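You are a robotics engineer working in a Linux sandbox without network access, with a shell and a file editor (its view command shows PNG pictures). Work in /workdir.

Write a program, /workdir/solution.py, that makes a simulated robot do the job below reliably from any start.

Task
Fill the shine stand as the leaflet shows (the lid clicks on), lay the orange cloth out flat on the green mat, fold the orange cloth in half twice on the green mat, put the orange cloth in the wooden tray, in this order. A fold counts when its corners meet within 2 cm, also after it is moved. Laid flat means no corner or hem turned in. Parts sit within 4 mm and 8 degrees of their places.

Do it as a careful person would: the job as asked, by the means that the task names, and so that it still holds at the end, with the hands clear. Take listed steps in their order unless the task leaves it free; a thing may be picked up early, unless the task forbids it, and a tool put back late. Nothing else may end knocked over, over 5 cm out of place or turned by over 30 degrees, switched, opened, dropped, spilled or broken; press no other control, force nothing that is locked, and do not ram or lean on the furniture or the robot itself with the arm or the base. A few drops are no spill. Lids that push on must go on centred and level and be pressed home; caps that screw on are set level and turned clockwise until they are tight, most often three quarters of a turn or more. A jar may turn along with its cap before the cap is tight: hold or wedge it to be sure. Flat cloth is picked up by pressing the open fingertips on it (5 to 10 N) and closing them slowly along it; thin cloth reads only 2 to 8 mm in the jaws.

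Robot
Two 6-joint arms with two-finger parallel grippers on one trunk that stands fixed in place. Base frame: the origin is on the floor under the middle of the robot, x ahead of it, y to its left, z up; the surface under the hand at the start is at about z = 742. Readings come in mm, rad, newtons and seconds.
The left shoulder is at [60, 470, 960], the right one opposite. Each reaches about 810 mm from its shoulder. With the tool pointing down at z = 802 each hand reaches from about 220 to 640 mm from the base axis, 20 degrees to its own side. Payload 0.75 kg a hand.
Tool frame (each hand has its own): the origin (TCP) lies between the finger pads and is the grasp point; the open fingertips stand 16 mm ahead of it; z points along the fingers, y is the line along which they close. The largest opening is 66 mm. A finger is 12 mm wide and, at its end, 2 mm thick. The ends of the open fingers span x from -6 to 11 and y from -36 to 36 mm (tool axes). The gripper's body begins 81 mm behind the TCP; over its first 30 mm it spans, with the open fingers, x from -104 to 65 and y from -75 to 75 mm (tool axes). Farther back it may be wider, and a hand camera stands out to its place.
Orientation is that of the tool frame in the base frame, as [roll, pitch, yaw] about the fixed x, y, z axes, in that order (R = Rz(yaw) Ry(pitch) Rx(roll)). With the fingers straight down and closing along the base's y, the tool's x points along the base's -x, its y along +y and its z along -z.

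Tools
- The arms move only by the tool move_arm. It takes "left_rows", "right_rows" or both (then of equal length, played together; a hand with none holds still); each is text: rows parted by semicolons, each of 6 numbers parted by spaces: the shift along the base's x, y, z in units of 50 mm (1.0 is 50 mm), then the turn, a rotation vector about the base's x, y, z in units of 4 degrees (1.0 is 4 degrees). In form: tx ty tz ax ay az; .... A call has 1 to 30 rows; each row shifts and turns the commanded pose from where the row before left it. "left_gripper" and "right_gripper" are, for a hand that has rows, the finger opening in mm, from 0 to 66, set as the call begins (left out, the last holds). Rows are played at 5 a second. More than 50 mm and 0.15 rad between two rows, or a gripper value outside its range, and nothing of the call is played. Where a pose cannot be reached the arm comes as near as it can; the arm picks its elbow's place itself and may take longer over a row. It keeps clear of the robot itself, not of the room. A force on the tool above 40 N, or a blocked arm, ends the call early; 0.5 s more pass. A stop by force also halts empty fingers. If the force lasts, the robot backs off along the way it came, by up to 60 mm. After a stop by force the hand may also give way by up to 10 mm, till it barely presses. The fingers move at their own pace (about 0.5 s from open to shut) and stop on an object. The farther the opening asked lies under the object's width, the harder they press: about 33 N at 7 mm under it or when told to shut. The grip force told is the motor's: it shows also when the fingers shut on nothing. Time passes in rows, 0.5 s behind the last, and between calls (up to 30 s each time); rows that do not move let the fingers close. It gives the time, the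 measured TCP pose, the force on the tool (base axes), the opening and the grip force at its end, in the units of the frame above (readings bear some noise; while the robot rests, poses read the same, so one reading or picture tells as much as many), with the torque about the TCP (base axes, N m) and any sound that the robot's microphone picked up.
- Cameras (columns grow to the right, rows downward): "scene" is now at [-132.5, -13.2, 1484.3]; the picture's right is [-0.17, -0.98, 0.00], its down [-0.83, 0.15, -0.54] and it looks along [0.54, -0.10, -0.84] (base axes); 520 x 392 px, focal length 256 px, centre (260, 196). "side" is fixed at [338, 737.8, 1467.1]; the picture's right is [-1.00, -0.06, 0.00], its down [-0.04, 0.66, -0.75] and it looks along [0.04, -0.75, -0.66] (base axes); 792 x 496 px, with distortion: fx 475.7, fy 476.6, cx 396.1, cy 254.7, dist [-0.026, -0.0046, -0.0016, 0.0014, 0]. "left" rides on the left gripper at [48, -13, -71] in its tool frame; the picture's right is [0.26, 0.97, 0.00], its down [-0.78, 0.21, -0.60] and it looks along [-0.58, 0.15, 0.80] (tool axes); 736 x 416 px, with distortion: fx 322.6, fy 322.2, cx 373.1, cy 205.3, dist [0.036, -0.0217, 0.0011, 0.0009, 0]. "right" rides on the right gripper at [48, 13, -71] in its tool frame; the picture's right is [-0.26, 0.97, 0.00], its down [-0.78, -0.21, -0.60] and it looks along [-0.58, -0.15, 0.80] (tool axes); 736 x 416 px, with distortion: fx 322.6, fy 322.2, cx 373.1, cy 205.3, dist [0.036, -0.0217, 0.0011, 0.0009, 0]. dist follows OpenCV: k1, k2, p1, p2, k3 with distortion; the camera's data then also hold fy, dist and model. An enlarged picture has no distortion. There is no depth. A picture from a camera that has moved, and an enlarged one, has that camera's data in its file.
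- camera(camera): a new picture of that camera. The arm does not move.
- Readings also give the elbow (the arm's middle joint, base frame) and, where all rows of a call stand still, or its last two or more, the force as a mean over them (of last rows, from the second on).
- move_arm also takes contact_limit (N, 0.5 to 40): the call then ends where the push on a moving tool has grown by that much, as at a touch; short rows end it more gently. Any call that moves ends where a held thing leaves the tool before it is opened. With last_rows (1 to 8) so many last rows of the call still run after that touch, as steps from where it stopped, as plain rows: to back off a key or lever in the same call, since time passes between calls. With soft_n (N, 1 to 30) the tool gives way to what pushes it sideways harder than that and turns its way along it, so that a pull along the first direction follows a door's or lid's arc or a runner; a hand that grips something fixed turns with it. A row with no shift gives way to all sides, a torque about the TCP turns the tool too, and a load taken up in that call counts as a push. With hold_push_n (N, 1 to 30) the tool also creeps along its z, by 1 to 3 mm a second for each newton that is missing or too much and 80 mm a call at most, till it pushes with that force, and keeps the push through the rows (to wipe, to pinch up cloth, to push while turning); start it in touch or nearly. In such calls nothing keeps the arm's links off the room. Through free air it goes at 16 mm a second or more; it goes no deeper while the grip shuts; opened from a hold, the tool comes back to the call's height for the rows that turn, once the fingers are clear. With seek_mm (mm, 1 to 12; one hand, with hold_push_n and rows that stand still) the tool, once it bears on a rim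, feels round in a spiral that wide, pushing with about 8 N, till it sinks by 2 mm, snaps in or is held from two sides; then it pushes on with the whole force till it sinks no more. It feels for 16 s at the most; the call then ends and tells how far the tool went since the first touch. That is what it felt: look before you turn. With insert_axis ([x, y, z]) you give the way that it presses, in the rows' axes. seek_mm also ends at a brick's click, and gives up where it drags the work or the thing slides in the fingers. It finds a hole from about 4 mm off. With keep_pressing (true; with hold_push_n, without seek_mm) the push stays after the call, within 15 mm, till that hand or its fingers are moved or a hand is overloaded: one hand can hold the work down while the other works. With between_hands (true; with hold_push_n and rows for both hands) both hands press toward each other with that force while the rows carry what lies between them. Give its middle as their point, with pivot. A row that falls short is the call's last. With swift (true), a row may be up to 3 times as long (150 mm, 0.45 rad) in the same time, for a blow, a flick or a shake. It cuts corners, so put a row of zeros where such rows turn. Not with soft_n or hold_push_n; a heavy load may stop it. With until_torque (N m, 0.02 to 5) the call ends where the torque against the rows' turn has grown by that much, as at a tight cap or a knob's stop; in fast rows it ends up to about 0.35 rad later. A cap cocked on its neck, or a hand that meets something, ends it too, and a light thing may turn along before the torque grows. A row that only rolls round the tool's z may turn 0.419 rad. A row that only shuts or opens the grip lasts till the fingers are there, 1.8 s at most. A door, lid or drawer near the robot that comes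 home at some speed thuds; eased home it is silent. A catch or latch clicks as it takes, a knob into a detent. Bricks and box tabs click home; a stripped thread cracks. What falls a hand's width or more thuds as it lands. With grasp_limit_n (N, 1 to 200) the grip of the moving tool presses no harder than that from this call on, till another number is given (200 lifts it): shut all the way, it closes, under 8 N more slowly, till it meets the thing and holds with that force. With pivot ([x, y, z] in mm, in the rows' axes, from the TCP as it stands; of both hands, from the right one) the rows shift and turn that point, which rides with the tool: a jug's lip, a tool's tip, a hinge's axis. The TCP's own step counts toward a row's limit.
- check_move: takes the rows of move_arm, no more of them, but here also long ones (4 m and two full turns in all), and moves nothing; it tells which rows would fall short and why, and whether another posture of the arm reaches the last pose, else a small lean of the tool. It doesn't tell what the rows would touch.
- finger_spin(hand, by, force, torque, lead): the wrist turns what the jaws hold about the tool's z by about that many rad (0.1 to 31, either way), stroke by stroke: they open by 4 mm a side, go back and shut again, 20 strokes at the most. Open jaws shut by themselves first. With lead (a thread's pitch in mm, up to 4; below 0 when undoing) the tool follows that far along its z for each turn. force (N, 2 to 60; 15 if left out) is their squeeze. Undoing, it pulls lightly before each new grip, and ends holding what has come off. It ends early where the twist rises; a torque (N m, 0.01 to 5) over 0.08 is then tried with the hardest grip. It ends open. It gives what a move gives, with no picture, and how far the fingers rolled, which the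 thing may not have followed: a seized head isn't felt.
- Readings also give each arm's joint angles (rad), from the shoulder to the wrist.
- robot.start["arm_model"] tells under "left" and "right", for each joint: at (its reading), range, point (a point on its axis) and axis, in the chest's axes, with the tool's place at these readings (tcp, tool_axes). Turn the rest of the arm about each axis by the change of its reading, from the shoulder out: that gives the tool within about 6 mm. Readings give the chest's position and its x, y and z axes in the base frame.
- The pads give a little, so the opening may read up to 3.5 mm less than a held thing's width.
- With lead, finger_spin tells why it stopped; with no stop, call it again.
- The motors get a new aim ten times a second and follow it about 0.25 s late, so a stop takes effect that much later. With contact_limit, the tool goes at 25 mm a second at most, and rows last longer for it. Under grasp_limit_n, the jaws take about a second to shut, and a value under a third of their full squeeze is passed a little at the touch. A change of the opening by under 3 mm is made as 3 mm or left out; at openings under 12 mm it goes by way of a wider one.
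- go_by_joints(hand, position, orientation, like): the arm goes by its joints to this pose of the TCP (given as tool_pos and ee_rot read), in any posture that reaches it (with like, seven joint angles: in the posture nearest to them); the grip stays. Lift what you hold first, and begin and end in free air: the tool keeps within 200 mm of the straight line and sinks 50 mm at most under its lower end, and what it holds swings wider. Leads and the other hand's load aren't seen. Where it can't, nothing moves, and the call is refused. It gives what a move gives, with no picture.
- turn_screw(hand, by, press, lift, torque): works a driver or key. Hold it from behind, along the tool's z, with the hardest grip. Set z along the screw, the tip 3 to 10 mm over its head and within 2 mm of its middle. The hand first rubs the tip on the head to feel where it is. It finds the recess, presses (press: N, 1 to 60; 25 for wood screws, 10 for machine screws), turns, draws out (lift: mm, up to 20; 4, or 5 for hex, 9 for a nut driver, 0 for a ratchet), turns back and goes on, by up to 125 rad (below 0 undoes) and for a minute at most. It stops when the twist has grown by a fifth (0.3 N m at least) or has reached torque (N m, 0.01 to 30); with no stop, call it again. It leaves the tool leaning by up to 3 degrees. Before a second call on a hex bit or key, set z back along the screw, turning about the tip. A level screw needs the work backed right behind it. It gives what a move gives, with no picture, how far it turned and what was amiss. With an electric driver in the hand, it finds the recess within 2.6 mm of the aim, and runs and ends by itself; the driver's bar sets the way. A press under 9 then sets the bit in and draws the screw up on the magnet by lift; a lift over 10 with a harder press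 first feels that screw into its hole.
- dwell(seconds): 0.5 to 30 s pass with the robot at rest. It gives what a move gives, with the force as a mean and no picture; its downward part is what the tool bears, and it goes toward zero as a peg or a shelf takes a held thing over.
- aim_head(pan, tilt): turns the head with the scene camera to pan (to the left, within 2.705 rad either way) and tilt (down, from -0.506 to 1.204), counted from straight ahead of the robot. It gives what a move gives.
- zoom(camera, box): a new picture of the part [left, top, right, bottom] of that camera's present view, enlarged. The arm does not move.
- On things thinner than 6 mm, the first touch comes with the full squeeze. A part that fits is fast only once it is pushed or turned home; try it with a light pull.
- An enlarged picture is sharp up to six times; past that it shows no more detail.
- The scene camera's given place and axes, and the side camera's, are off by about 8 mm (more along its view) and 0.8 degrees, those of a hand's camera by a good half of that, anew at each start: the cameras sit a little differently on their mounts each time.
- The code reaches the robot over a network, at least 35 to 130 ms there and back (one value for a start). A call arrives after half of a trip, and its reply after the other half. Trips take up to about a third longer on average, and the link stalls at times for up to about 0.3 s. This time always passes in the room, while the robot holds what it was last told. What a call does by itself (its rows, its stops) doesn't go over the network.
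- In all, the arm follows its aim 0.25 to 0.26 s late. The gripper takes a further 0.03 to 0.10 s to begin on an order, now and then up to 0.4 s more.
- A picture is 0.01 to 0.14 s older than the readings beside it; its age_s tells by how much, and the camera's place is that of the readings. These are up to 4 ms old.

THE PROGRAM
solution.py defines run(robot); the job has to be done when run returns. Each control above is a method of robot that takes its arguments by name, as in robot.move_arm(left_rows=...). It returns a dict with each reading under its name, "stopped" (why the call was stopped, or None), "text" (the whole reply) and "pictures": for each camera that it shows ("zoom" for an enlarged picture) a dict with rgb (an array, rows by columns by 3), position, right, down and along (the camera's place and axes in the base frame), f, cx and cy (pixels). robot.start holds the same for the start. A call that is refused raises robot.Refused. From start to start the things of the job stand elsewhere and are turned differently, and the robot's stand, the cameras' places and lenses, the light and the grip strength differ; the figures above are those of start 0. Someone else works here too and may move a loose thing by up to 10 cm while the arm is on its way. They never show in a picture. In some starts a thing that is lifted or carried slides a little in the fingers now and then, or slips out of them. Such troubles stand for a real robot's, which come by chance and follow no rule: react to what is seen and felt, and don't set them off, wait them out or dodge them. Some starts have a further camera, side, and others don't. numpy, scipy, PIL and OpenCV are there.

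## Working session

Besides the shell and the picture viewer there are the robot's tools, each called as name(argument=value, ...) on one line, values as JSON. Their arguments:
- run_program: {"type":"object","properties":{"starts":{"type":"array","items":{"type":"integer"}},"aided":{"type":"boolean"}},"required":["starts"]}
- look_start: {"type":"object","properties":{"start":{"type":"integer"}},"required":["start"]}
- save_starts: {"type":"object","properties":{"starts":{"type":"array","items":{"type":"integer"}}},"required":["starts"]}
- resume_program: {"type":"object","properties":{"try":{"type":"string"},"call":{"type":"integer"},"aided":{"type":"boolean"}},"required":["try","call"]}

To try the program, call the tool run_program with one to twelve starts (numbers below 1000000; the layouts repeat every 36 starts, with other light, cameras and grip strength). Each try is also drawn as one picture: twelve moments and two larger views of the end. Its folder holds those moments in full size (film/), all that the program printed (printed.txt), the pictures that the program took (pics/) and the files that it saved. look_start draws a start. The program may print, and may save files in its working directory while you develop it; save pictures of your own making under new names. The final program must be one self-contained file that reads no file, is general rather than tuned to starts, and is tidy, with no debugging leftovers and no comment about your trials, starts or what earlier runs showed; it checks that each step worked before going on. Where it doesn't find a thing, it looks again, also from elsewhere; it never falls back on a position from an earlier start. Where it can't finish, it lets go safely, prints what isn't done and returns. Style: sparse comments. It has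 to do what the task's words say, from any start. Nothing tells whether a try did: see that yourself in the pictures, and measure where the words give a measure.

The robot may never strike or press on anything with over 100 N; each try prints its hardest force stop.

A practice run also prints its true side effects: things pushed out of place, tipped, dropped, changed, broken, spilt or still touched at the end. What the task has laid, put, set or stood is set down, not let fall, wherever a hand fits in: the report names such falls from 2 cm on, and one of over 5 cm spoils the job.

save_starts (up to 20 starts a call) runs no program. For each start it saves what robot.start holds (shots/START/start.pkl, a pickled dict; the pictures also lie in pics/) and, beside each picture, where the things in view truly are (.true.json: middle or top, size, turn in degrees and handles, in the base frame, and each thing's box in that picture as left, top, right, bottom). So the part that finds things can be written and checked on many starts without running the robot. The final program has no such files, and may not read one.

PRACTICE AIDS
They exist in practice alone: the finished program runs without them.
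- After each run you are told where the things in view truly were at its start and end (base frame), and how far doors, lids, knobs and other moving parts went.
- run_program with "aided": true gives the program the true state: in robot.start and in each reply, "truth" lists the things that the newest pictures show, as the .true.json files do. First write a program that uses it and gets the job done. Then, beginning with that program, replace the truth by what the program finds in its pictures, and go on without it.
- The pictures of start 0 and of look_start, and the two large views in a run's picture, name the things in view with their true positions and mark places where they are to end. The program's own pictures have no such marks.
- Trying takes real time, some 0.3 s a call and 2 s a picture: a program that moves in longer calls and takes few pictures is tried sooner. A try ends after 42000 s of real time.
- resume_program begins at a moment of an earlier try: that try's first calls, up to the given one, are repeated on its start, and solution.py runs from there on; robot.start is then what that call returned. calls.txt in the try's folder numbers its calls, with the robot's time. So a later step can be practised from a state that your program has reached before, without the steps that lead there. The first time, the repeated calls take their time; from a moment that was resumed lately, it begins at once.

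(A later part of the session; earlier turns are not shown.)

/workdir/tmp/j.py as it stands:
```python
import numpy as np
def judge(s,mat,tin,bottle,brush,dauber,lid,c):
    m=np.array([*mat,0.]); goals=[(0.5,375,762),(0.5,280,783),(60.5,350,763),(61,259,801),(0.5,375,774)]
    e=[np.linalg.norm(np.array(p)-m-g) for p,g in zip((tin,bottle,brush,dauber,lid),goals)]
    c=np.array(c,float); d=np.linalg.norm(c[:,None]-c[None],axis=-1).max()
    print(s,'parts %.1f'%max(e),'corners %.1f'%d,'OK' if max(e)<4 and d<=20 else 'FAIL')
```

run_program(starts=[984,985,986,987,988,989,990,991,992,993,994,995])

```text
start 984: the program ran to its end; ended at 543 s after 323 calls; force stops 0; side effects: none; picture: runs/140_start984/film.png
truly, at the start (base frame, mm): small wax tin middle [349.0, 92.0, 754.0], turned -71.0 degrees; white lotion bottle middle [372.0, 274.0, 775.0], turned 178.0 degrees; red shine brush middle [445.0, 120.0, 755.0], turned -109.0 degrees; dauber middle [455.0, 230.0, 797.0], turned -90.0 degrees; blue tin lid middle [451.0, 293.0, 745.0], turned 69.0 degrees; orange cloth middle [505.0, -187.0, 753.0], its own corners [[593.0, -87.0, 744.0], [657.0, -232.0, 743.0], [455.0, -328.0, 743.0], [330.0, -96.0, 743.0]], 52% lying open; green mat top [545.0, -200.0, 742.0], turned -90.0 degrees; wooden tray top [515.0, -550.0, 745.0], turned -90.0 degrees; steel shank middle [405.0, 350.0, 762.0], turned 0.0 degrees
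truly, at the end (base frame, mm): small wax tin middle [545.0, 176.0, 762.0], turned -53.0 degrees; white lotion bottle middle [546.0, 79.0, 783.0], turned 134.0 degrees; red shine brush middle [605.0, 151.0, 763.0], turned 90.0 degrees; dauber middle [605.0, 59.0, 801.0], turned -105.0 degrees; blue tin lid middle [545.0, 176.0, 774.0], turned 143.0 degrees; orange cloth middle [511.0, -539.0, 750.0], its own corners [[608.0, -472.0, 751.0], [594.0, -471.0, 746.0], [596.0, -472.0, 747.0], [596.0, -474.0, 750.0]], 26% lying open; green mat top [545.0, -200.0, 742.0], turned -90.0 degrees; wooden tray top [515.0, -550.0, 745.0], turned -90.0 degrees; pale heel lift middle [405.0, 441.0, 763.0], turned -90.0 degrees; dark heel lift middle [405.0, 536.0, 763.0], turned -90.0 degrees; steel shank middle [405.0, 350.0, 762.0], turned 0.0 degrees; dark heel lift middle [510.0, 441.0, 763.0], turned -90.0 degrees; pale heel lift middle [510.0, 536.0, 763.0], turned -90.0 degrees; cork filler middle [510.0, 350.0, 762.0], turned 0.0 degrees; wooden tray middle [515.0, -550.0, 753.0], turned -90.0 degrees; steel toe plate middle [616.0, 438.0, 761.0], turned -90.0 degrees
The job is done.

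start 985: the program ran to its end; ended at 498 s after 315 calls; force stops 0; side effects: none; picture: runs/140_start985/film.png
truly, at the start (base frame, mm): small wax tin middle [331.0, 129.0, 754.0], turned -23.0 degrees; white lotion bottle middle [351.0, 288.0, 775.0], turned -96.0 degrees; red shine brush middle [439.0, 118.0, 755.0], turned 20.0 degrees; dauber middle [455.0, 280.0, 797.0], turned -90.0 degrees; blue tin lid middle [340.0, 217.0, 745.0], turned -145.0 degrees; orange cloth middle [578.0, -201.0, 753.0], its own corners [[678.0, -114.0, 744.0], [723.0, -265.0, 743.0], [512.0, -332.0, 743.0], [418.0, -89.0, 743.0]], 52% lying open; green mat top [545.0, -150.0, 742.0], turned -90.0 degrees; wooden tray top [515.0, -500.0, 745.0], turned -90.0 degrees; steel shank middle [405.0, 400.0, 762.0], turned 0.0 degrees; cork filler middle [510.0, 400.0, 762.0], turned 0.0 degrees
truly, at the end (base frame, mm): small wax tin middle [545.0, 226.0, 762.0], turned -7.0 degrees; white lotion bottle middle [546.0, 130.0, 783.0], turned -96.0 degrees; red shine brush middle [605.0, 201.0, 763.0], turned -90.0 degrees; dauber middle [606.0, 109.0, 801.0], turned -96.0 degrees; blue tin lid middle [545.0, 226.0, 774.0], turned 141.0 degrees; orange cloth middle [509.0, -497.0, 750.0], its own corners [[595.0, -423.0, 753.0], [591.0, -428.0, 746.0], [595.0, -428.0, 747.0], [588.0, -427.0, 751.0]], 26% lying open; green mat top [545.0, -150.0, 742.0], turned -90.0 degrees; wooden tray top [515.0, -500.0, 745.0], turned -90.0 degrees; pale heel lift middle [405.0, 491.0, 763.0], turned -90.0 degrees; steel shank middle [405.0, 400.0, 762.0], turned 0.0 degrees; dark heel lift middle [405.0, 586.0, 763.0], turned -90.0 degrees; dark heel lift middle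 [510.0, 491.0, 763.0], turned -90.0 degrees; cork filler middle [510.0, 400.0, 762.0], turned 0.0 degrees; wooden tray middle [515.0, -500.0, 753.0], turned -90.0 degrees; pale heel lift middle [510.0, 586.0, 763.0], turned -90.0 degrees; steel toe plate middle [616.0, 488.0, 761.0], turned -90.0 degrees
The job is done.

start 986: the program ran to its end; ended at 447 s after 299 calls; force stops 0; side effects: none; picture: runs/140_start986/film.png
truly, at the start (base frame, mm): small wax tin middle [255.0, 252.0, 754.0], turned 127.0 degrees; white lotion bottle middle [319.0, 380.0, 775.0], turned 158.0 degrees; red shine brush middle [340.0, 201.0, 755.0], turned -108.0 degrees; dauber middle [355.0, 330.0, 797.0], turned -90.0 degrees; blue tin lid middle [245.0, 359.0, 745.0], turned -142.0 degrees; orange cloth middle [499.0, -142.0, 753.0], its own corners [[602.0, -55.0, 744.0], [644.0, -208.0, 743.0], [432.0, -277.0, 743.0], [331.0, -29.0, 743.0]], 53% lying open; green mat top [445.0, -100.0, 742.0], turned -90.0 degrees; wooden tray top [415.0, -450.0, 745.0], turned -90.0 degrees; cork filler middle [410.0, 450.0, 762.0], turned 0.0 degrees; steel shank middle [305.0, 450.0, 762.0], turned 0.0 degrees; dark heel lift middle [410.0, 541.0, 763.0], turned -90.0 degrees; pale heel lift middle [305.0, 541.0, 763.0], turned -90.0 degrees; steel toe plate middle [516.0, 538.0, 761.0], turned -90.0 degrees; pale heel lift middle [410.0, 636.0, 763.0], turned -90.0 degrees; leaflet middle [779.0, 100.0, 873.0], turned -90.0 degrees; dark heel lift middle [305.0, 636.0, 763.0], turned -90.0 degrees
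truly, at the end (base frame, mm): small wax tin middle [445.0, 275.0, 762.0], turned 109.0 degrees; white lotion bottle middle [445.0, 181.0, 783.0], turned 173.0 degrees; red shine brush middle [505.0, 251.0, 763.0], turned -90.0 degrees; dauber middle [505.0, 160.0, 801.0], turned -90.0 degrees; blue tin lid middle [445.0, 275.0, 774.0], turned -170.0 degrees; orange cloth middle [413.0, -448.0, 750.0], its own corners [[507.0, -378.0, 752.0], [496.0, -380.0, 746.0], [499.0, -380.0, 747.0], [497.0, -381.0, 750.0]], 26% lying open; green mat top [445.0, -100.0, 742.0], turned -90.0 degrees; wooden tray top [415.0, -450.0, 745.0], turned -90.0 degrees; steel shank middle [305.0, 450.0, 762.0], turned 0.0 degrees; pale heel lift middle [305.0, 541.0, 763.0], turned -90.0 degrees; cork filler middle [410.0, 450.0, 762.0], turned 0.0 degrees; dark heel lift middle [410.0, 541.0, 763.0], turned -90.0 degrees; dark heel lift middle [305.0, 636.0, 763.0], turned -90.0 degrees; wooden tray middle [415.0, -450.0, 753.0], turned -90.0 degrees; pale heel lift middle [410.0, 636.0, 763.0], turned -90.0 degrees; steel toe plate middle [516.0, 538.0, 761.0], turned -90.0 degrees
The job is done.

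start 987: the program ran to its end; ended at 457 s after 294 calls; force stops 0; side effects: none; picture: runs/140_start987/film.png
truly, at the start (base frame, mm): small wax tin middle [305.0, 127.0, 754.0], turned -74.0 degrees; white lotion bottle middle [270.0, 372.0, 775.0], turned -58.0 degrees; red shine brush middle [381.0, 187.0, 755.0], turned 92.0 degrees; dauber middle [405.0, 280.0, 797.0], turned -90.0 degrees; blue tin lid middle [257.0, 281.0, 745.0], turned 35.0 degrees; orange cloth middle [462.0, -176.0, 753.0], its own corners [[552.0, -78.0, 743.0], [613.0, -224.0, 743.0], [409.0, -318.0, 743.0], [289.0, -78.0, 743.0]], 53% lying open; green mat top [495.0, -150.0, 742.0], turned -90.0 degrees; wooden tray top [465.0, -500.0, 745.0], turned -90.0 degrees; steel shank middle [355.0, 400.0, 762.0], turned 0.0 degrees; cork filler middle [460.0, 400.0, 762.0], turned 0.0 degrees; pale heel lift middle [355.0, 491.0, 763.0], turned -90.0 degrees
truly, at the end (base frame, mm): small wax tin middle [495.0, 226.0, 762.0], turned -43.0 degrees; white lotion bottle middle [495.0, 131.0, 783.0], turned -72.0 degrees; red shine brush middle [555.0, 201.0, 763.0], turned 90.0 degrees; dauber middle [556.0, 109.0, 801.0], turned -91.0 degrees; blue tin lid middle [495.0, 226.0, 774.0], turned 50.0 degrees; orange cloth middle [461.0, -493.0, 750.0], its own corners [[551.0, -417.0, 751.0], [545.0, -424.0, 746.0], [547.0, -426.0, 747.0], [539.0, -421.0, 749.0]], 25% lying open; green mat top [495.0, -150.0, 742.0], turned -90.0 degrees; wooden tray top [465.0, -500.0, 745.0], turned -90.0 degrees; pale heel lift middle [355.0, 491.0, 763.0], turned -90.0 degrees; steel shank middle [355.0, 400.0, 762.0], turned 0.0 degrees; dark heel lift middle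 [355.0, 586.0, 763.0], turned -90.0 degrees; dark heel lift middle [460.0, 491.0, 763.0], turned -90.0 degrees; cork filler middle [460.0, 400.0, 762.0], turned 0.0 degrees; wooden tray middle [465.0, -500.0, 753.0], turned -90.0 degrees; pale heel lift middle [460.0, 586.0, 763.0], turned -90.0 degrees; steel toe plate middle [566.0, 488.0, 761.0], turned -90.0 degrees
The job is done.

start 988: the program ran to its end; ended at 485 s after 307 calls; force stops 0; side effects: none; picture: runs/140_start988/film.png
truly, at the start (base frame, mm): small wax tin middle [370.0, 123.0, 754.0], turned -35.0 degrees; white lotion bottle middle [333.0, 211.0, 775.0], turned 98.0 degrees; red shine brush middle [457.0, 164.0, 755.0], turned -83.0 degrees; dauber middle [455.0, 280.0, 797.0], turned -90.0 degrees; blue tin lid middle [340.0, 331.0, 745.0], turned -174.0 degrees; orange cloth middle [585.0, -178.0, 753.0], its own corners [[694.0, -101.0, 744.0], [722.0, -257.0, 743.0], [508.0, -303.0, 743.0], [433.0, -51.0, 743.0]], 52% lying open; green mat top [545.0, -150.0, 742.0], turned -90.0 degrees; wooden tray top [515.0, -500.0, 745.0], turned -90.0 degrees; steel shank middle [405.0, 400.0, 762.0], turned 0.0 degrees; cork filler middle [510.0, 400.0, 762.0], turned 0.0 degrees; pale heel lift middle [405.0, 491.0, 763.0], turned -90.0 degrees; dark heel lift middle [510.0, 491.0, 763.0], turned -90.0 degrees
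truly, at the end (base frame, mm): small wax tin middle [545.0, 226.0, 762.0], turned -35.0 degrees; white lotion bottle middle [545.0, 131.0, 783.0], turned 113.0 degrees; red shine brush middle [605.0, 201.0, 763.0], turned -90.0 degrees; dauber middle [607.0, 109.0, 801.0], turned -96.0 degrees; blue tin lid middle [545.0, 226.0, 774.0], turned 141.0 degrees; orange cloth middle [513.0, -496.0, 750.0], its own corners [[606.0, -425.0, 754.0], [601.0, -428.0, 746.0], [602.0, -431.0, 747.0], [592.0, -428.0, 750.0]], 26% lying open; green mat top [545.0, -150.0, 742.0], turned -90.0 degrees; wooden tray top [515.0, -500.0, 745.0], turned -90.0 degrees; pale heel lift middle [405.0, 491.0, 763.0], turned -90.0 degrees; steel shank middle [405.0, 400.0, 762.0], turned 0.0 degrees; dark heel lift middle [405.0, 586.0, 763.0], turned -90.0 degrees; dark heel lift middle [510.0, 491.0, 763.0], turned -90.0 degrees; cork filler middle [510.0, 400.0, 762.0], turned 0.0 degrees; wooden tray middle [515.0, -500.0, 753.0], turned -90.0 degrees; pale heel lift middle [510.0, 586.0, 763.0], turned -90.0 degrees; steel toe plate middle [616.0, 489.0, 761.0], turned -90.0 degrees
The job is done.

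start 989: the program ran to its end; ended at 528 s after 347 calls; force stops 0; side effects: none; picture: runs/140_start989/film.png
truly, at the start (base frame, mm): small wax tin middle [301.0, 134.0, 756.0], turned 109.0 degrees; white lotion bottle middle [296.0, 389.0, 775.0], turned -10.0 degrees; red shine brush middle [397.0, 216.0, 755.0], turned 93.0 degrees; dauber middle [405.0, 330.0, 797.0], turned -90.0 degrees; blue tin lid middle [315.0, 254.0, 745.0], turned 102.0 degrees; orange cloth middle [494.0, -130.0, 753.0], its own corners [[604.0, -54.0, 744.0], [631.0, -209.0, 743.0], [413.0, -253.0, 743.0], [347.0, 1.0, 743.0]], 52% lying open; green mat top [495.0, -100.0, 742.0], turned -90.0 degrees; wooden tray top [465.0, -450.0, 745.0], turned -90.0 degrees; steel shank middle [355.0, 450.0, 762.0], turned 0.0 degrees; cork filler middle [460.0, 450.0, 762.0], turned 0.0 degrees; pale heel lift middle [355.0, 541.0, 763.0], turned -90.0 degrees; dark heel lift middle [460.0, 541.0, 763.0], turned -90.0 degrees
truly, at the end (base frame, mm): small wax tin middle [495.0, 276.0, 762.0], turned 139.0 degrees; white lotion bottle middle [495.0, 181.0, 783.0], turned -4.0 degrees; red shine brush middle [556.0, 250.0, 763.0], turned -90.0 degrees; dauber middle [556.0, 159.0, 801.0], turned -91.0 degrees; blue tin lid middle [495.0, 276.0, 774.0], turned 118.0 degrees; orange cloth middle [461.0, -442.0, 750.0], its own corners [[550.0, -365.0, 753.0], [542.0, -370.0, 746.0], [545.0, -370.0, 747.0], [537.0, -372.0, 751.0]], 25% lying open; green mat top [495.0, -100.0, 742.0], turned -90.0 degrees; wooden tray top [465.0, -450.0, 745.0], turned -90.0 degrees; steel shank middle [355.0, 450.0, 762.0], turned 0.0 degrees; pale heel lift middle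 [355.0, 541.0, 763.0], turned -90.0 degrees; cork filler middle [460.0, 450.0, 762.0], turned 0.0 degrees; dark heel lift middle [355.0, 636.0, 763.0], turned -90.0 degrees; dark heel lift middle [460.0, 541.0, 763.0], turned -90.0 degrees; wooden tray middle [465.0, -450.0, 753.0], turned -90.0 degrees; pale heel lift middle [460.0, 636.0, 763.0], turned -90.0 degrees; steel toe plate middle [566.0, 538.0, 761.0], turned -90.0 degrees
The job is done.

start 990: the program ran to its end; ended at 468 s after 305 calls; force stops 0; side effects: none; picture: runs/140_start990/film.png
truly, at the start (base frame, mm): small wax tin middle [309.0, 128.0, 755.0], turned -52.0 degrees; white lotion bottle middle [379.0, 377.0, 775.0], turned -4.0 degrees; red shine brush middle [442.0, 221.0, 755.0], turned -62.0 degrees; dauber middle [455.0, 330.0, 797.0], turned -90.0 degrees; blue tin lid middle [343.0, 265.0, 745.0], turned 143.0 degrees; orange cloth middle [569.0, -108.0, 753.0], its own corners [[666.0, -17.0, 744.0], [716.0, -166.0, 743.0], [504.0, -244.0, 743.0], [402.0, -3.0, 743.0]], 52% lying open; green mat top [545.0, -100.0, 742.0], turned -90.0 degrees; wooden tray top [515.0, -450.0, 745.0], turned -90.0 degrees; steel shank middle [405.0, 450.0, 762.0], turned 0.0 degrees; cork filler middle [510.0, 450.0, 762.0], turned 0.0 degrees; pale heel lift middle [405.0, 541.0, 763.0], turned -90.0 degrees
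truly, at the end (base frame, mm): small wax tin middle [545.0, 274.0, 762.0], turned -6.0 degrees; white lotion bottle middle [546.0, 179.0, 783.0], turned -19.0 degrees; red shine brush middle [607.0, 250.0, 763.0], turned -90.0 degrees; dauber middle [606.0, 159.0, 801.0], turned -108.0 degrees; blue tin lid middle [545.0, 274.0, 774.0], turned 156.0 degrees; orange cloth middle [513.0, -446.0, 750.0], its own corners [[609.0, -382.0, 751.0], [598.0, -375.0, 746.0], [600.0, -377.0, 747.0], [592.0, -380.0, 751.0]], 26% lying open; green mat top [545.0, -100.0, 742.0], turned -90.0 degrees; wooden tray top [515.0, -450.0, 745.0], turned -90.0 degrees; steel shank middle [405.0, 450.0, 762.0], turned 0.0 degrees; pale heel lift middle [405.0, 541.0, 763.0], turned -90.0 degrees; dark heel lift middle [405.0, 636.0, 763.0], turned -90.0 degrees; cork filler middle [510.0, 450.0, 762.0], turned 0.0 degrees; dark heel lift middle [510.0, 541.0, 763.0], turned -90.0 degrees; wooden tray middle [515.0, -450.0, 753.0], turned -90.0 degrees; pale heel lift middle [510.0, 636.0, 763.0], turned -90.0 degrees; steel toe plate middle [616.0, 538.0, 761.0], turned -90.0 degrees
The job is done.

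start 991: the program ran to its end; ended at 500 s after 323 calls; force stops 0; side effects: none; picture: runs/140_start991/film.png
truly, at the start (base frame, mm): small wax tin middle [318.0, 199.0, 754.0], turned -134.0 degrees; white lotion bottle middle [292.0, 369.0, 775.0], turned 141.0 degrees; red shine brush middle [412.0, 227.0, 755.0], turned -85.0 degrees; dauber middle [405.0, 330.0, 797.0], turned -90.0 degrees; blue tin lid middle [334.0, 298.0, 745.0], turned -5.0 degrees; orange cloth middle [504.0, -102.0, 753.0], its own corners [[609.0, -20.0, 744.0], [644.0, -175.0, 743.0], [425.0, -231.0, 743.0], [354.0, 23.0, 743.0]], 52% lying open; green mat top [495.0, -100.0, 742.0], turned -90.0 degrees; wooden tray top [465.0, -450.0, 745.0], turned -90.0 degrees; steel shank middle [355.0, 450.0, 762.0], turned 0.0 degrees; cork filler middle [460.0, 450.0, 762.0], turned 0.0 degrees; pale heel lift middle [355.0, 541.0, 763.0], turned -90.0 degrees; dark heel lift middle [460.0, 541.0, 763.0], turned -90.0 degrees; steel toe plate middle [566.0, 538.0, 761.0], turned -90.0 degrees; wooden tray middle [465.0, -450.0, 753.0], turned -90.0 degrees; dark heel lift middle [355.0, 636.0, 763.0], turned -90.0 degrees
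truly, at the end (base frame, mm): small wax tin middle [495.0, 276.0, 762.0], turned -103.0 degrees; white lotion bottle middle [495.0, 181.0, 783.0], turned 126.0 degrees; red shine brush middle [555.0, 251.0, 763.0], turned -90.0 degrees; dauber middle [557.0, 159.0, 801.0], turned -111.0 degrees; blue tin lid middle [495.0, 276.0, 774.0], turned -18.0 degrees; orange cloth middle [464.0, -448.0, 750.0], its own corners [[559.0, -383.0, 751.0], [550.0, -380.0, 746.0], [551.0, -380.0, 747.0], [548.0, -391.0, 749.0]], 26% lying open; green mat top [495.0, -100.0, 742.0], turned -90.0 degrees; wooden tray top [465.0, -450.0, 745.0], turned -90.0 degrees; steel shank middle [355.0, 450.0, 762.0], turned 0.0 degrees; pale heel lift middle [355.0, 541.0, 763.0], turned -90.0 degrees; cork filler middle [460.0, 450.0, 762.0], turned 0.0 degrees; dark heel lift middle [355.0, 636.0, 763.0], turned -90.0 degrees; dark heel lift middle [460.0, 541.0, 763.0], turned -90.0 degrees; wooden tray middle [465.0, -450.0, 753.0], turned -90.0 degrees; pale heel lift middle [460.0, 636.0, 763.0], turned -90.0 degrees; steel toe plate middle [566.0, 538.0, 761.0], turned -90.0 degrees
The job is done.

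start 992: the program ran to its end; ended at 496 s after 327 calls; force stops 0; side effects: none; picture: runs/140_start992/film.png
truly, at the start (base frame, mm): small wax tin middle [304.0, 150.0, 754.0], turned -66.0 degrees; white lotion bottle middle [517.0, 357.0, 775.0], turned -117.0 degrees; red shine brush middle [428.0, 188.0, 755.0], turned 83.0 degrees; dauber middle [405.0, 330.0, 797.0], turned -90.0 degrees; blue tin lid middle [327.0, 354.0, 745.0], turned 105.0 degrees; orange cloth middle [508.0, -118.0, 753.0], its own corners [[602.0, -26.0, 744.0], [654.0, -175.0, 743.0], [445.0, -255.0, 743.0], [343.0, -8.0, 743.0]], 53% lying open; green mat top [495.0, -100.0, 742.0], turned -90.0 degrees; wooden tray top [465.0, -450.0, 745.0], turned -90.0 degrees; steel shank middle [355.0, 450.0, 762.0], turned 0.0 degrees; cork filler middle [460.0, 450.0, 762.0], turned 0.0 degrees; pale heel lift middle [355.0, 541.0, 763.0], turned -90.0 degrees; dark heel lift middle [460.0, 541.0, 763.0], turned -90.0 degrees; wooden tray middle [465.0, -450.0, 753.0], turned -90.0 degrees
truly, at the end (base frame, mm): small wax tin middle [495.0, 276.0, 762.0], turned -127.0 degrees; white lotion bottle middle [496.0, 181.0, 783.0], turned -132.0 degrees; red shine brush middle [555.0, 251.0, 763.0], turned 90.0 degrees; dauber middle [556.0, 159.0, 801.0], turned -91.0 degrees; blue tin lid middle [495.0, 276.0, 774.0], turned -135.0 degrees; orange cloth middle [462.0, -445.0, 750.0], its own corners [[553.0, -370.0, 750.0], [547.0, -377.0, 746.0], [548.0, -378.0, 747.0], [541.0, -378.0, 750.0]], 26% lying open; green mat top [495.0, -100.0, 742.0], turned -90.0 degrees; wooden tray top [465.0, -450.0, 745.0], turned -90.0 degrees; steel shank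 middle [355.0, 450.0, 762.0], turned 0.0 degrees; pale heel lift middle [355.0, 541.0, 763.0], turned -90.0 degrees; cork filler middle [460.0, 450.0, 762.0], turned 0.0 degrees; dark heel lift middle [355.0, 636.0, 763.0], turned -90.0 degrees; dark heel lift middle [460.0, 541.0, 763.0], turned -90.0 degrees; wooden tray middle [465.0, -450.0, 753.0], turned -90.0 degrees; pale heel lift middle [460.0, 636.0, 763.0], turned -90.0 degrees; steel toe plate middle [566.0, 538.0, 761.0], turned -90.0 degrees
The job is done.

start 993: the program ran to its end; ended at 450 s after 290 calls; force stops 0; side effects: none; picture: runs/140_start993/film.png
truly, at the start (base frame, mm): small wax tin middle [263.0, 261.0, 754.0], turned -178.0 degrees; white lotion bottle middle [271.0, 358.0, 775.0], turned 65.0 degrees; red shine brush middle [311.0, 144.0, 756.0], turned -54.0 degrees; dauber middle [355.0, 330.0, 797.0], turned -90.0 degrees; blue tin lid middle [341.0, 248.0, 745.0], turned 174.0 degrees; orange cloth middle [474.0, -115.0, 753.0], its own corners [[588.0, -46.0, 744.0], [605.0, -203.0, 743.0], [386.0, -232.0, 743.0], [335.0, 23.0, 743.0]], 52% lying open; green mat top [445.0, -100.0, 742.0], turned -90.0 degrees; wooden tray top [415.0, -450.0, 745.0], turned -90.0 degrees; cork filler middle [410.0, 450.0, 762.0], turned 0.0 degrees; steel shank middle [305.0, 450.0, 762.0], turned 0.0 degrees; dark heel lift middle [410.0, 541.0, 763.0], turned -90.0 degrees; pale heel lift middle [305.0, 541.0, 763.0], turned -90.0 degrees; steel toe plate middle [516.0, 538.0, 761.0], turned -90.0 degrees; pale heel lift middle [410.0, 636.0, 763.0], turned -90.0 degrees; dark heel lift middle [305.0, 636.0, 763.0], turned -90.0 degrees; leaflet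 middle [779.0, 100.0, 873.0], turned -90.0 degrees
truly, at the end (base frame, mm): small wax tin middle [445.0, 276.0, 762.0], turned -163.0 degrees; white lotion bottle middle [446.0, 181.0, 783.0], turned 49.0 degrees; red shine brush middle [507.0, 250.0, 763.0], turned -90.0 degrees; dauber middle [505.0, 158.0, 801.0], turned -91.0 degrees; blue tin lid middle [445.0, 276.0, 774.0], turned -156.0 degrees; orange cloth middle [413.0, -444.0, 750.0], its own corners [[505.0, -372.0, 753.0], [500.0, -377.0, 746.0], [501.0, -376.0, 748.0], [494.0, -377.0, 750.0]], 26% lying open; green mat top [445.0, -100.0, 742.0], turned -90.0 degrees; wooden tray top [415.0, -450.0, 745.0], turned -90.0 degrees; steel shank middle [305.0, 450.0, 762.0], turned 0.0 degrees; pale heel lift middle [305.0, 541.0, 763.0], turned -90.0 degrees; cork filler middle [410.0, 450.0, 762.0], turned 0.0 degrees; dark heel lift middle [410.0, 541.0, 763.0], turned -90.0 degrees; wooden tray middle [415.0, -450.0, 753.0], turned -90.0 degrees; dark heel lift middle [305.0, 636.0, 763.0], turned -90.0 degrees; pale heel lift middle [410.0, 636.0, 763.0], turned -90.0 degrees; steel toe plate middle [516.0, 538.0, 761.0], turned -90.0 degrees
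The job is done.

start 994: the program ran to its end; ended at 474 s after 305 calls; force stops 0; side effects: none; picture: runs/140_start994/film.png
truly, at the start (base frame, mm): small wax tin middle [306.0, 192.0, 754.0], turned 103.0 degrees; white lotion bottle middle [352.0, 374.0, 775.0], turned 102.0 degrees; red shine brush middle [372.0, 220.0, 755.0], turned -90.0 degrees; dauber middle [405.0, 330.0, 797.0], turned -90.0 degrees; blue tin lid middle [430.0, 391.0, 745.0], turned 81.0 degrees; orange cloth middle [521.0, -115.0, 753.0], its own corners [[630.0, -37.0, 744.0], [658.0, -193.0, 743.0], [445.0, -240.0, 743.0], [374.0, 17.0, 743.0]], 52% lying open; green mat top [495.0, -100.0, 742.0], turned -90.0 degrees; wooden tray top [465.0, -450.0, 745.0], turned -90.0 degrees; steel shank middle [355.0, 450.0, 762.0], turned 0.0 degrees; cork filler middle [460.0, 450.0, 762.0], turned 0.0 degrees
truly, at the end (base frame, mm): small wax tin middle [495.0, 276.0, 762.0], turned 119.0 degrees; white lotion bottle middle [496.0, 179.0, 783.0], turned 84.0 degrees; red shine brush middle [556.0, 250.0, 763.0], turned -90.0 degrees; dauber middle [556.0, 159.0, 801.0], turned -104.0 degrees; blue tin lid middle [495.0, 276.0, 774.0], turned -96.0 degrees; orange cloth middle [459.0, -446.0, 750.0], its own corners [[547.0, -372.0, 751.0], [543.0, -374.0, 746.0], [544.0, -373.0, 748.0], [538.0, -385.0, 749.0]], 26% lying open; green mat top [495.0, -100.0, 742.0], turned -90.0 degrees; wooden tray top [465.0, -450.0, 745.0], turned -90.0 degrees; steel shank middle [355.0, 450.0, 762.0], turned 0.0 degrees; pale heel lift middle [355.0, 541.0, 763.0], turned -90.0 degrees; cork filler middle [460.0, 450.0, 762.0], turned 0.0 degrees; dark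 heel lift middle [355.0, 636.0, 763.0], turned -90.0 degrees; dark heel lift middle [460.0, 541.0, 763.0], turned -90.0 degrees; wooden tray middle [465.0, -450.0, 753.0], turned -90.0 degrees; pale heel lift middle [460.0, 636.0, 763.0], turned -90.0 degrees; steel toe plate middle [566.0, 538.0, 761.0], turned -90.0 degrees
The job is done.

start 995: the program ran to its end; ended at 507 s after 334 calls; force stops 0; side effects: none; picture: runs/140_start995/film.png
truly, at the start (base frame, mm): small wax tin middle [308.0, 257.0, 754.0], turned -176.0 degrees; white lotion bottle middle [306.0, 325.0, 775.0], turned 116.0 degrees; red shine brush middle [360.0, 151.0, 756.0], turned 107.0 degrees; dauber middle [405.0, 330.0, 797.0], turned -90.0 degrees; blue tin lid middle [415.0, 262.0, 745.0], turned -65.0 degrees; orange cloth middle [529.0, -64.0, 753.0], its own corners [[635.0, 16.0, 745.0], [668.0, -137.0, 743.0], [449.0, -192.0, 743.0], [382.0, 65.0, 743.0]], 53% lying open; green mat top [495.0, -100.0, 742.0], turned -90.0 degrees; wooden tray top [465.0, -450.0, 745.0], turned -90.0 degrees; steel shank middle [355.0, 450.0, 762.0], turned 0.0 degrees; cork filler middle [460.0, 450.0, 762.0], turned 0.0 degrees; pale heel lift middle [355.0, 541.0, 763.0], turned -90.0 degrees; dark heel lift middle [460.0, 541.0, 763.0], turned -90.0 degrees
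truly, at the end (base frame, mm): small wax tin middle [495.0, 276.0, 762.0], turned 74.0 degrees; white lotion bottle middle [495.0, 181.0, 783.0], turned 116.0 degrees; red shine brush middle [555.0, 250.0, 763.0], turned 90.0 degrees; dauber middle [556.0, 159.0, 801.0], turned -109.0 degrees; blue tin lid middle [495.0, 276.0, 774.0], turned -64.0 degrees; orange cloth middle [464.0, -452.0, 750.0], its own corners [[553.0, -378.0, 752.0], [543.0, -378.0, 746.0], [544.0, -376.0, 748.0], [542.0, -386.0, 750.0]], 26% lying open; green mat top [495.0, -100.0, 742.0], turned -90.0 degrees; wooden tray top [465.0, -450.0, 745.0], turned -90.0 degrees; steel shank middle [355.0, 450.0, 762.0], turned 0.0 degrees; pale heel lift middle [355.0, 541.0, 763.0], turned -90.0 degrees; cork filler middle [460.0, 450.0, 762.0], turned 0.0 degrees; dark heel lift middle [355.0, 636.0, 763.0], turned -90.0 degrees; dark heel lift middle [460.0, 541.0, 763.0], turned -90.0 degrees; wooden tray middle [465.0, -450.0, 753.0], turned -90.0 degrees; pale heel lift middle [460.0, 636.0, 763.0], turned -90.0 degrees; steel toe plate middle [566.0, 538.0, 761.0], turned -90.0 degrees
The job is done.
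```

```bash
cd /workdir && cmp solution.py dev/solution_138.py && PYTHONPATH=tmp python3 - <<'E'
from j import judge
judge(973,(445,-100),(445,275,762),(445,181,783),(505,251,763),(506,159,801),(445,275,774),[[505.0, -374.0, 753.0], [500.0, -379.0, 746.0], [503.0, -381.0, 746.0], [492.0, -379.0, 750.0]])
judge(974,(495,-100),(495,276,762),(496,180,783),(557,250,763),(556,159,801),(495,276,774),[[549.0, -369.0, 753.0], [542.0, -375.0, 746.0], [548.0, -376.0, 746.0], [538.0, -374.0, 750.0]])
judge(975,(495,-100),(495,275,762),(495,181,783),(555,251,763),(556,159,801),(495,275,774),[[560.0, -380.0, 752.0], [553.0, -382.0, 746.0], [554.0, -382.0, 748.0], [545.0, -377.0, 751.0]])
judge(976,(495,-100),(495,276,762),(495,181,783),(555,251,763),(557,160,801),(495,276,774),[[558.0, -379.0, 752.0], [551.0, -382.0, 746.0], [555.0, -384.0, 747.0], [546.0, -385.0, 751.0]])
judge(977,(545,-150),(545,226,762),(545,131,783),(606,200,763),(606,110,801),(545,226,774),[[598.0, -421.0, 753.0], [594.0, -426.0, 746.0], [598.0, -426.0, 747.0], [584.0, -424.0, 751.0]])
judge(978,(495,-100),(495,276,762),(495,181,783),(557,250,763),(557,159,801),(495,276,774),[[552.0, -370.0, 751.0], [546.0, -373.0, 746.0], [548.0, -374.0, 747.0], [545.0, -385.0, 750.0]])
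judge(979,(445,-150),(445,226,762),(445,129,783),(506,201,763),(506,110,801),(445,226,774),[[506.0, -427.0, 753.0], [497.0, -427.0, 746.0], [503.0, -429.0, 746.0], [492.0, -427.0, 751.0]])
judge(980,(495,-200),(495,176,762),(495,81,783),(556,150,763),(556,59,801),(495,176,774),[[552.0, -459.0, 748.0], [542.0, -468.0, 746.0], [544.0, -471.0, 747.0], [539.0, -460.0, 747.0]])
judge(982,(495,-100),(495,275,762),(495,181,783),(556,250,763),(556,159,801),(495,275,774),[[555.0, -373.0, 760.0], [548.0, -375.0, 746.0], [549.0, -377.0, 747.0], [547.0, -383.0, 755.0]])
judge(983,(495,-100),(495,274,762),(495,181,783),(555,251,763),(556,159,801),(495,274,774),[[556.0, -374.0, 752.0], [545.0, -373.0, 746.0], [549.0, -374.0, 747.0], [542.0, -378.0, 750.0]])
judge(984,(545,-200),(545,176,762),(546,79,783),(605,151,763),(605,59,801),(545,176,774),[[608.0, -472.0, 751.0], [594.0, -471.0, 746.0], [596.0, -472.0, 747.0], [596.0, -474.0, 750.0]])
judge(985,(545,-150),(545,226,762),(546,130,783),(605,201,763),(606,109,801),(545,226,774),[[595.0, -423.0, 753.0], [591.0, -428.0, 746.0], [595.0, -428.0, 747.0], [588.0, -427.0, 751.0]])
judge(986,(445,-100),(445,275,762),(445,181,783),(505,251,763),(505,160,801),(445,275,774),[[507.0, -378.0, 752.0], [496.0, -380.0, 746.0], [499.0, -380.0, 747.0], [497.0, -381.0, 750.0]])
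judge(987,(495,-150),(495,226,762),(495,131,783),(555,201,763),(556,109,801),(495,226,774),[[551.0, -417.0, 751.0], [545.0, -424.0, 746.0], [547.0, -426.0, 747.0], [539.0, -421.0, 749.0]])
judge(988,(545,-150),(545,226,762),(545,131,783),(605,201,763),(607,109,801),(545,226,774),[[606.0, -425.0, 754.0], [601.0, -428.0, 746.0], [602.0, -431.0, 747.0], [592.0, -428.0, 750.0]])
judge(989,(495,-100),(495,276,762),(495,181,783),(556,250,763),(556,159,801),(495,276,774),[[550.0, -365.0, 753.0], [542.0, -370.0, 746.0], [545.0, -370.0, 747.0], [537.0, -372.0, 751.0]])
judge(990,(545,-100),(545,274,762),(546,179,783),(607,250,763),(606,159,801),(545,274,774),[[609.0, -382.0, 751.0], [598.0, -375.0, 746.0], [600.0, -377.0, 747.0], [592.0, -380.0, 751.0]])
judge(991,(495,-100),(495,276,762),(495,181,783),(555,251,763),(557,159,801),(495,276,774),[[559.0, -383.0, 751.0], [550.0, -380.0, 746.0], [551.0, -380.0, 747.0], [548.0, -391.0, 749.0]])
judge(992,(495,-100),(495,276,762),(496,181,783),(555,251,763),(556,159,801),(495,276,774),[[553.0, -370.0, 750.0], [547.0, -377.0, 746.0], [548.0, -378.0, 747.0], [541.0, -378.0, 750.0]])
judge(993,(445,-100),(445,276,762),(446,181,783),(507,250,763),(505,158,801),(445,276,774),[[505.0, -372.0, 753.0], [500.0, -377.0, 746.0], [501.0, -376.0, 748.0], [494.0, -377.0, 750.0]])
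judge(994,(495,-100),(495,276,762),(496,179,783),(556,250,763),(556,159,801),(495,276,774),[[547.0, -372.0, 751.0], [543.0, -374.0, 746.0], [544.0, -373.0, 748.0], [538.0, -385.0, 749.0]])
judge(995,(495,-100),(495,276,762),(495,181,783),(555,250,763),(556,159,801),(495,276,774),[[553.0, -378.0, 752.0], [543.0, -378.0, 746.0], [544.0, -376.0, 748.0], [542.0, -386.0, 750.0]])
E
```

```text
973 parts 1.1 corners 14.2 OK
974 parts 1.5 corners 12.4 OK
975 parts 1.1 corners 15.3 OK
976 parts 1.4 corners 13.5 OK
977 parts 1.1 corners 14.7 OK
978 parts 1.5 corners 16.6 OK
979 parts 1.1 corners 14.1 OK
980 parts 1.1 corners 14.5 OK
982 parts 1.1 corners 15.8 OK
983 parts 1.1 corners 14.7 OK
984 parts 1.1 corners 14.9 OK
985 parts 1.1 corners 9.5 OK
986 parts 1.4 corners 12.7 OK
987 parts 1.1 corners 12.8 OK
988 parts 1.1 corners 14.9 OK
989 parts 1.1 corners 14.9 OK
990 parts 1.5 corners 17.1 OK
991 parts 1.1 corners 13.7 OK
992 parts 1.1 corners 14.4 OK
993 parts 1.5 corners 12.4 OK
994 parts 1.1 corners 15.9 OK
995 parts 1.1 corners 13.7 OK
```

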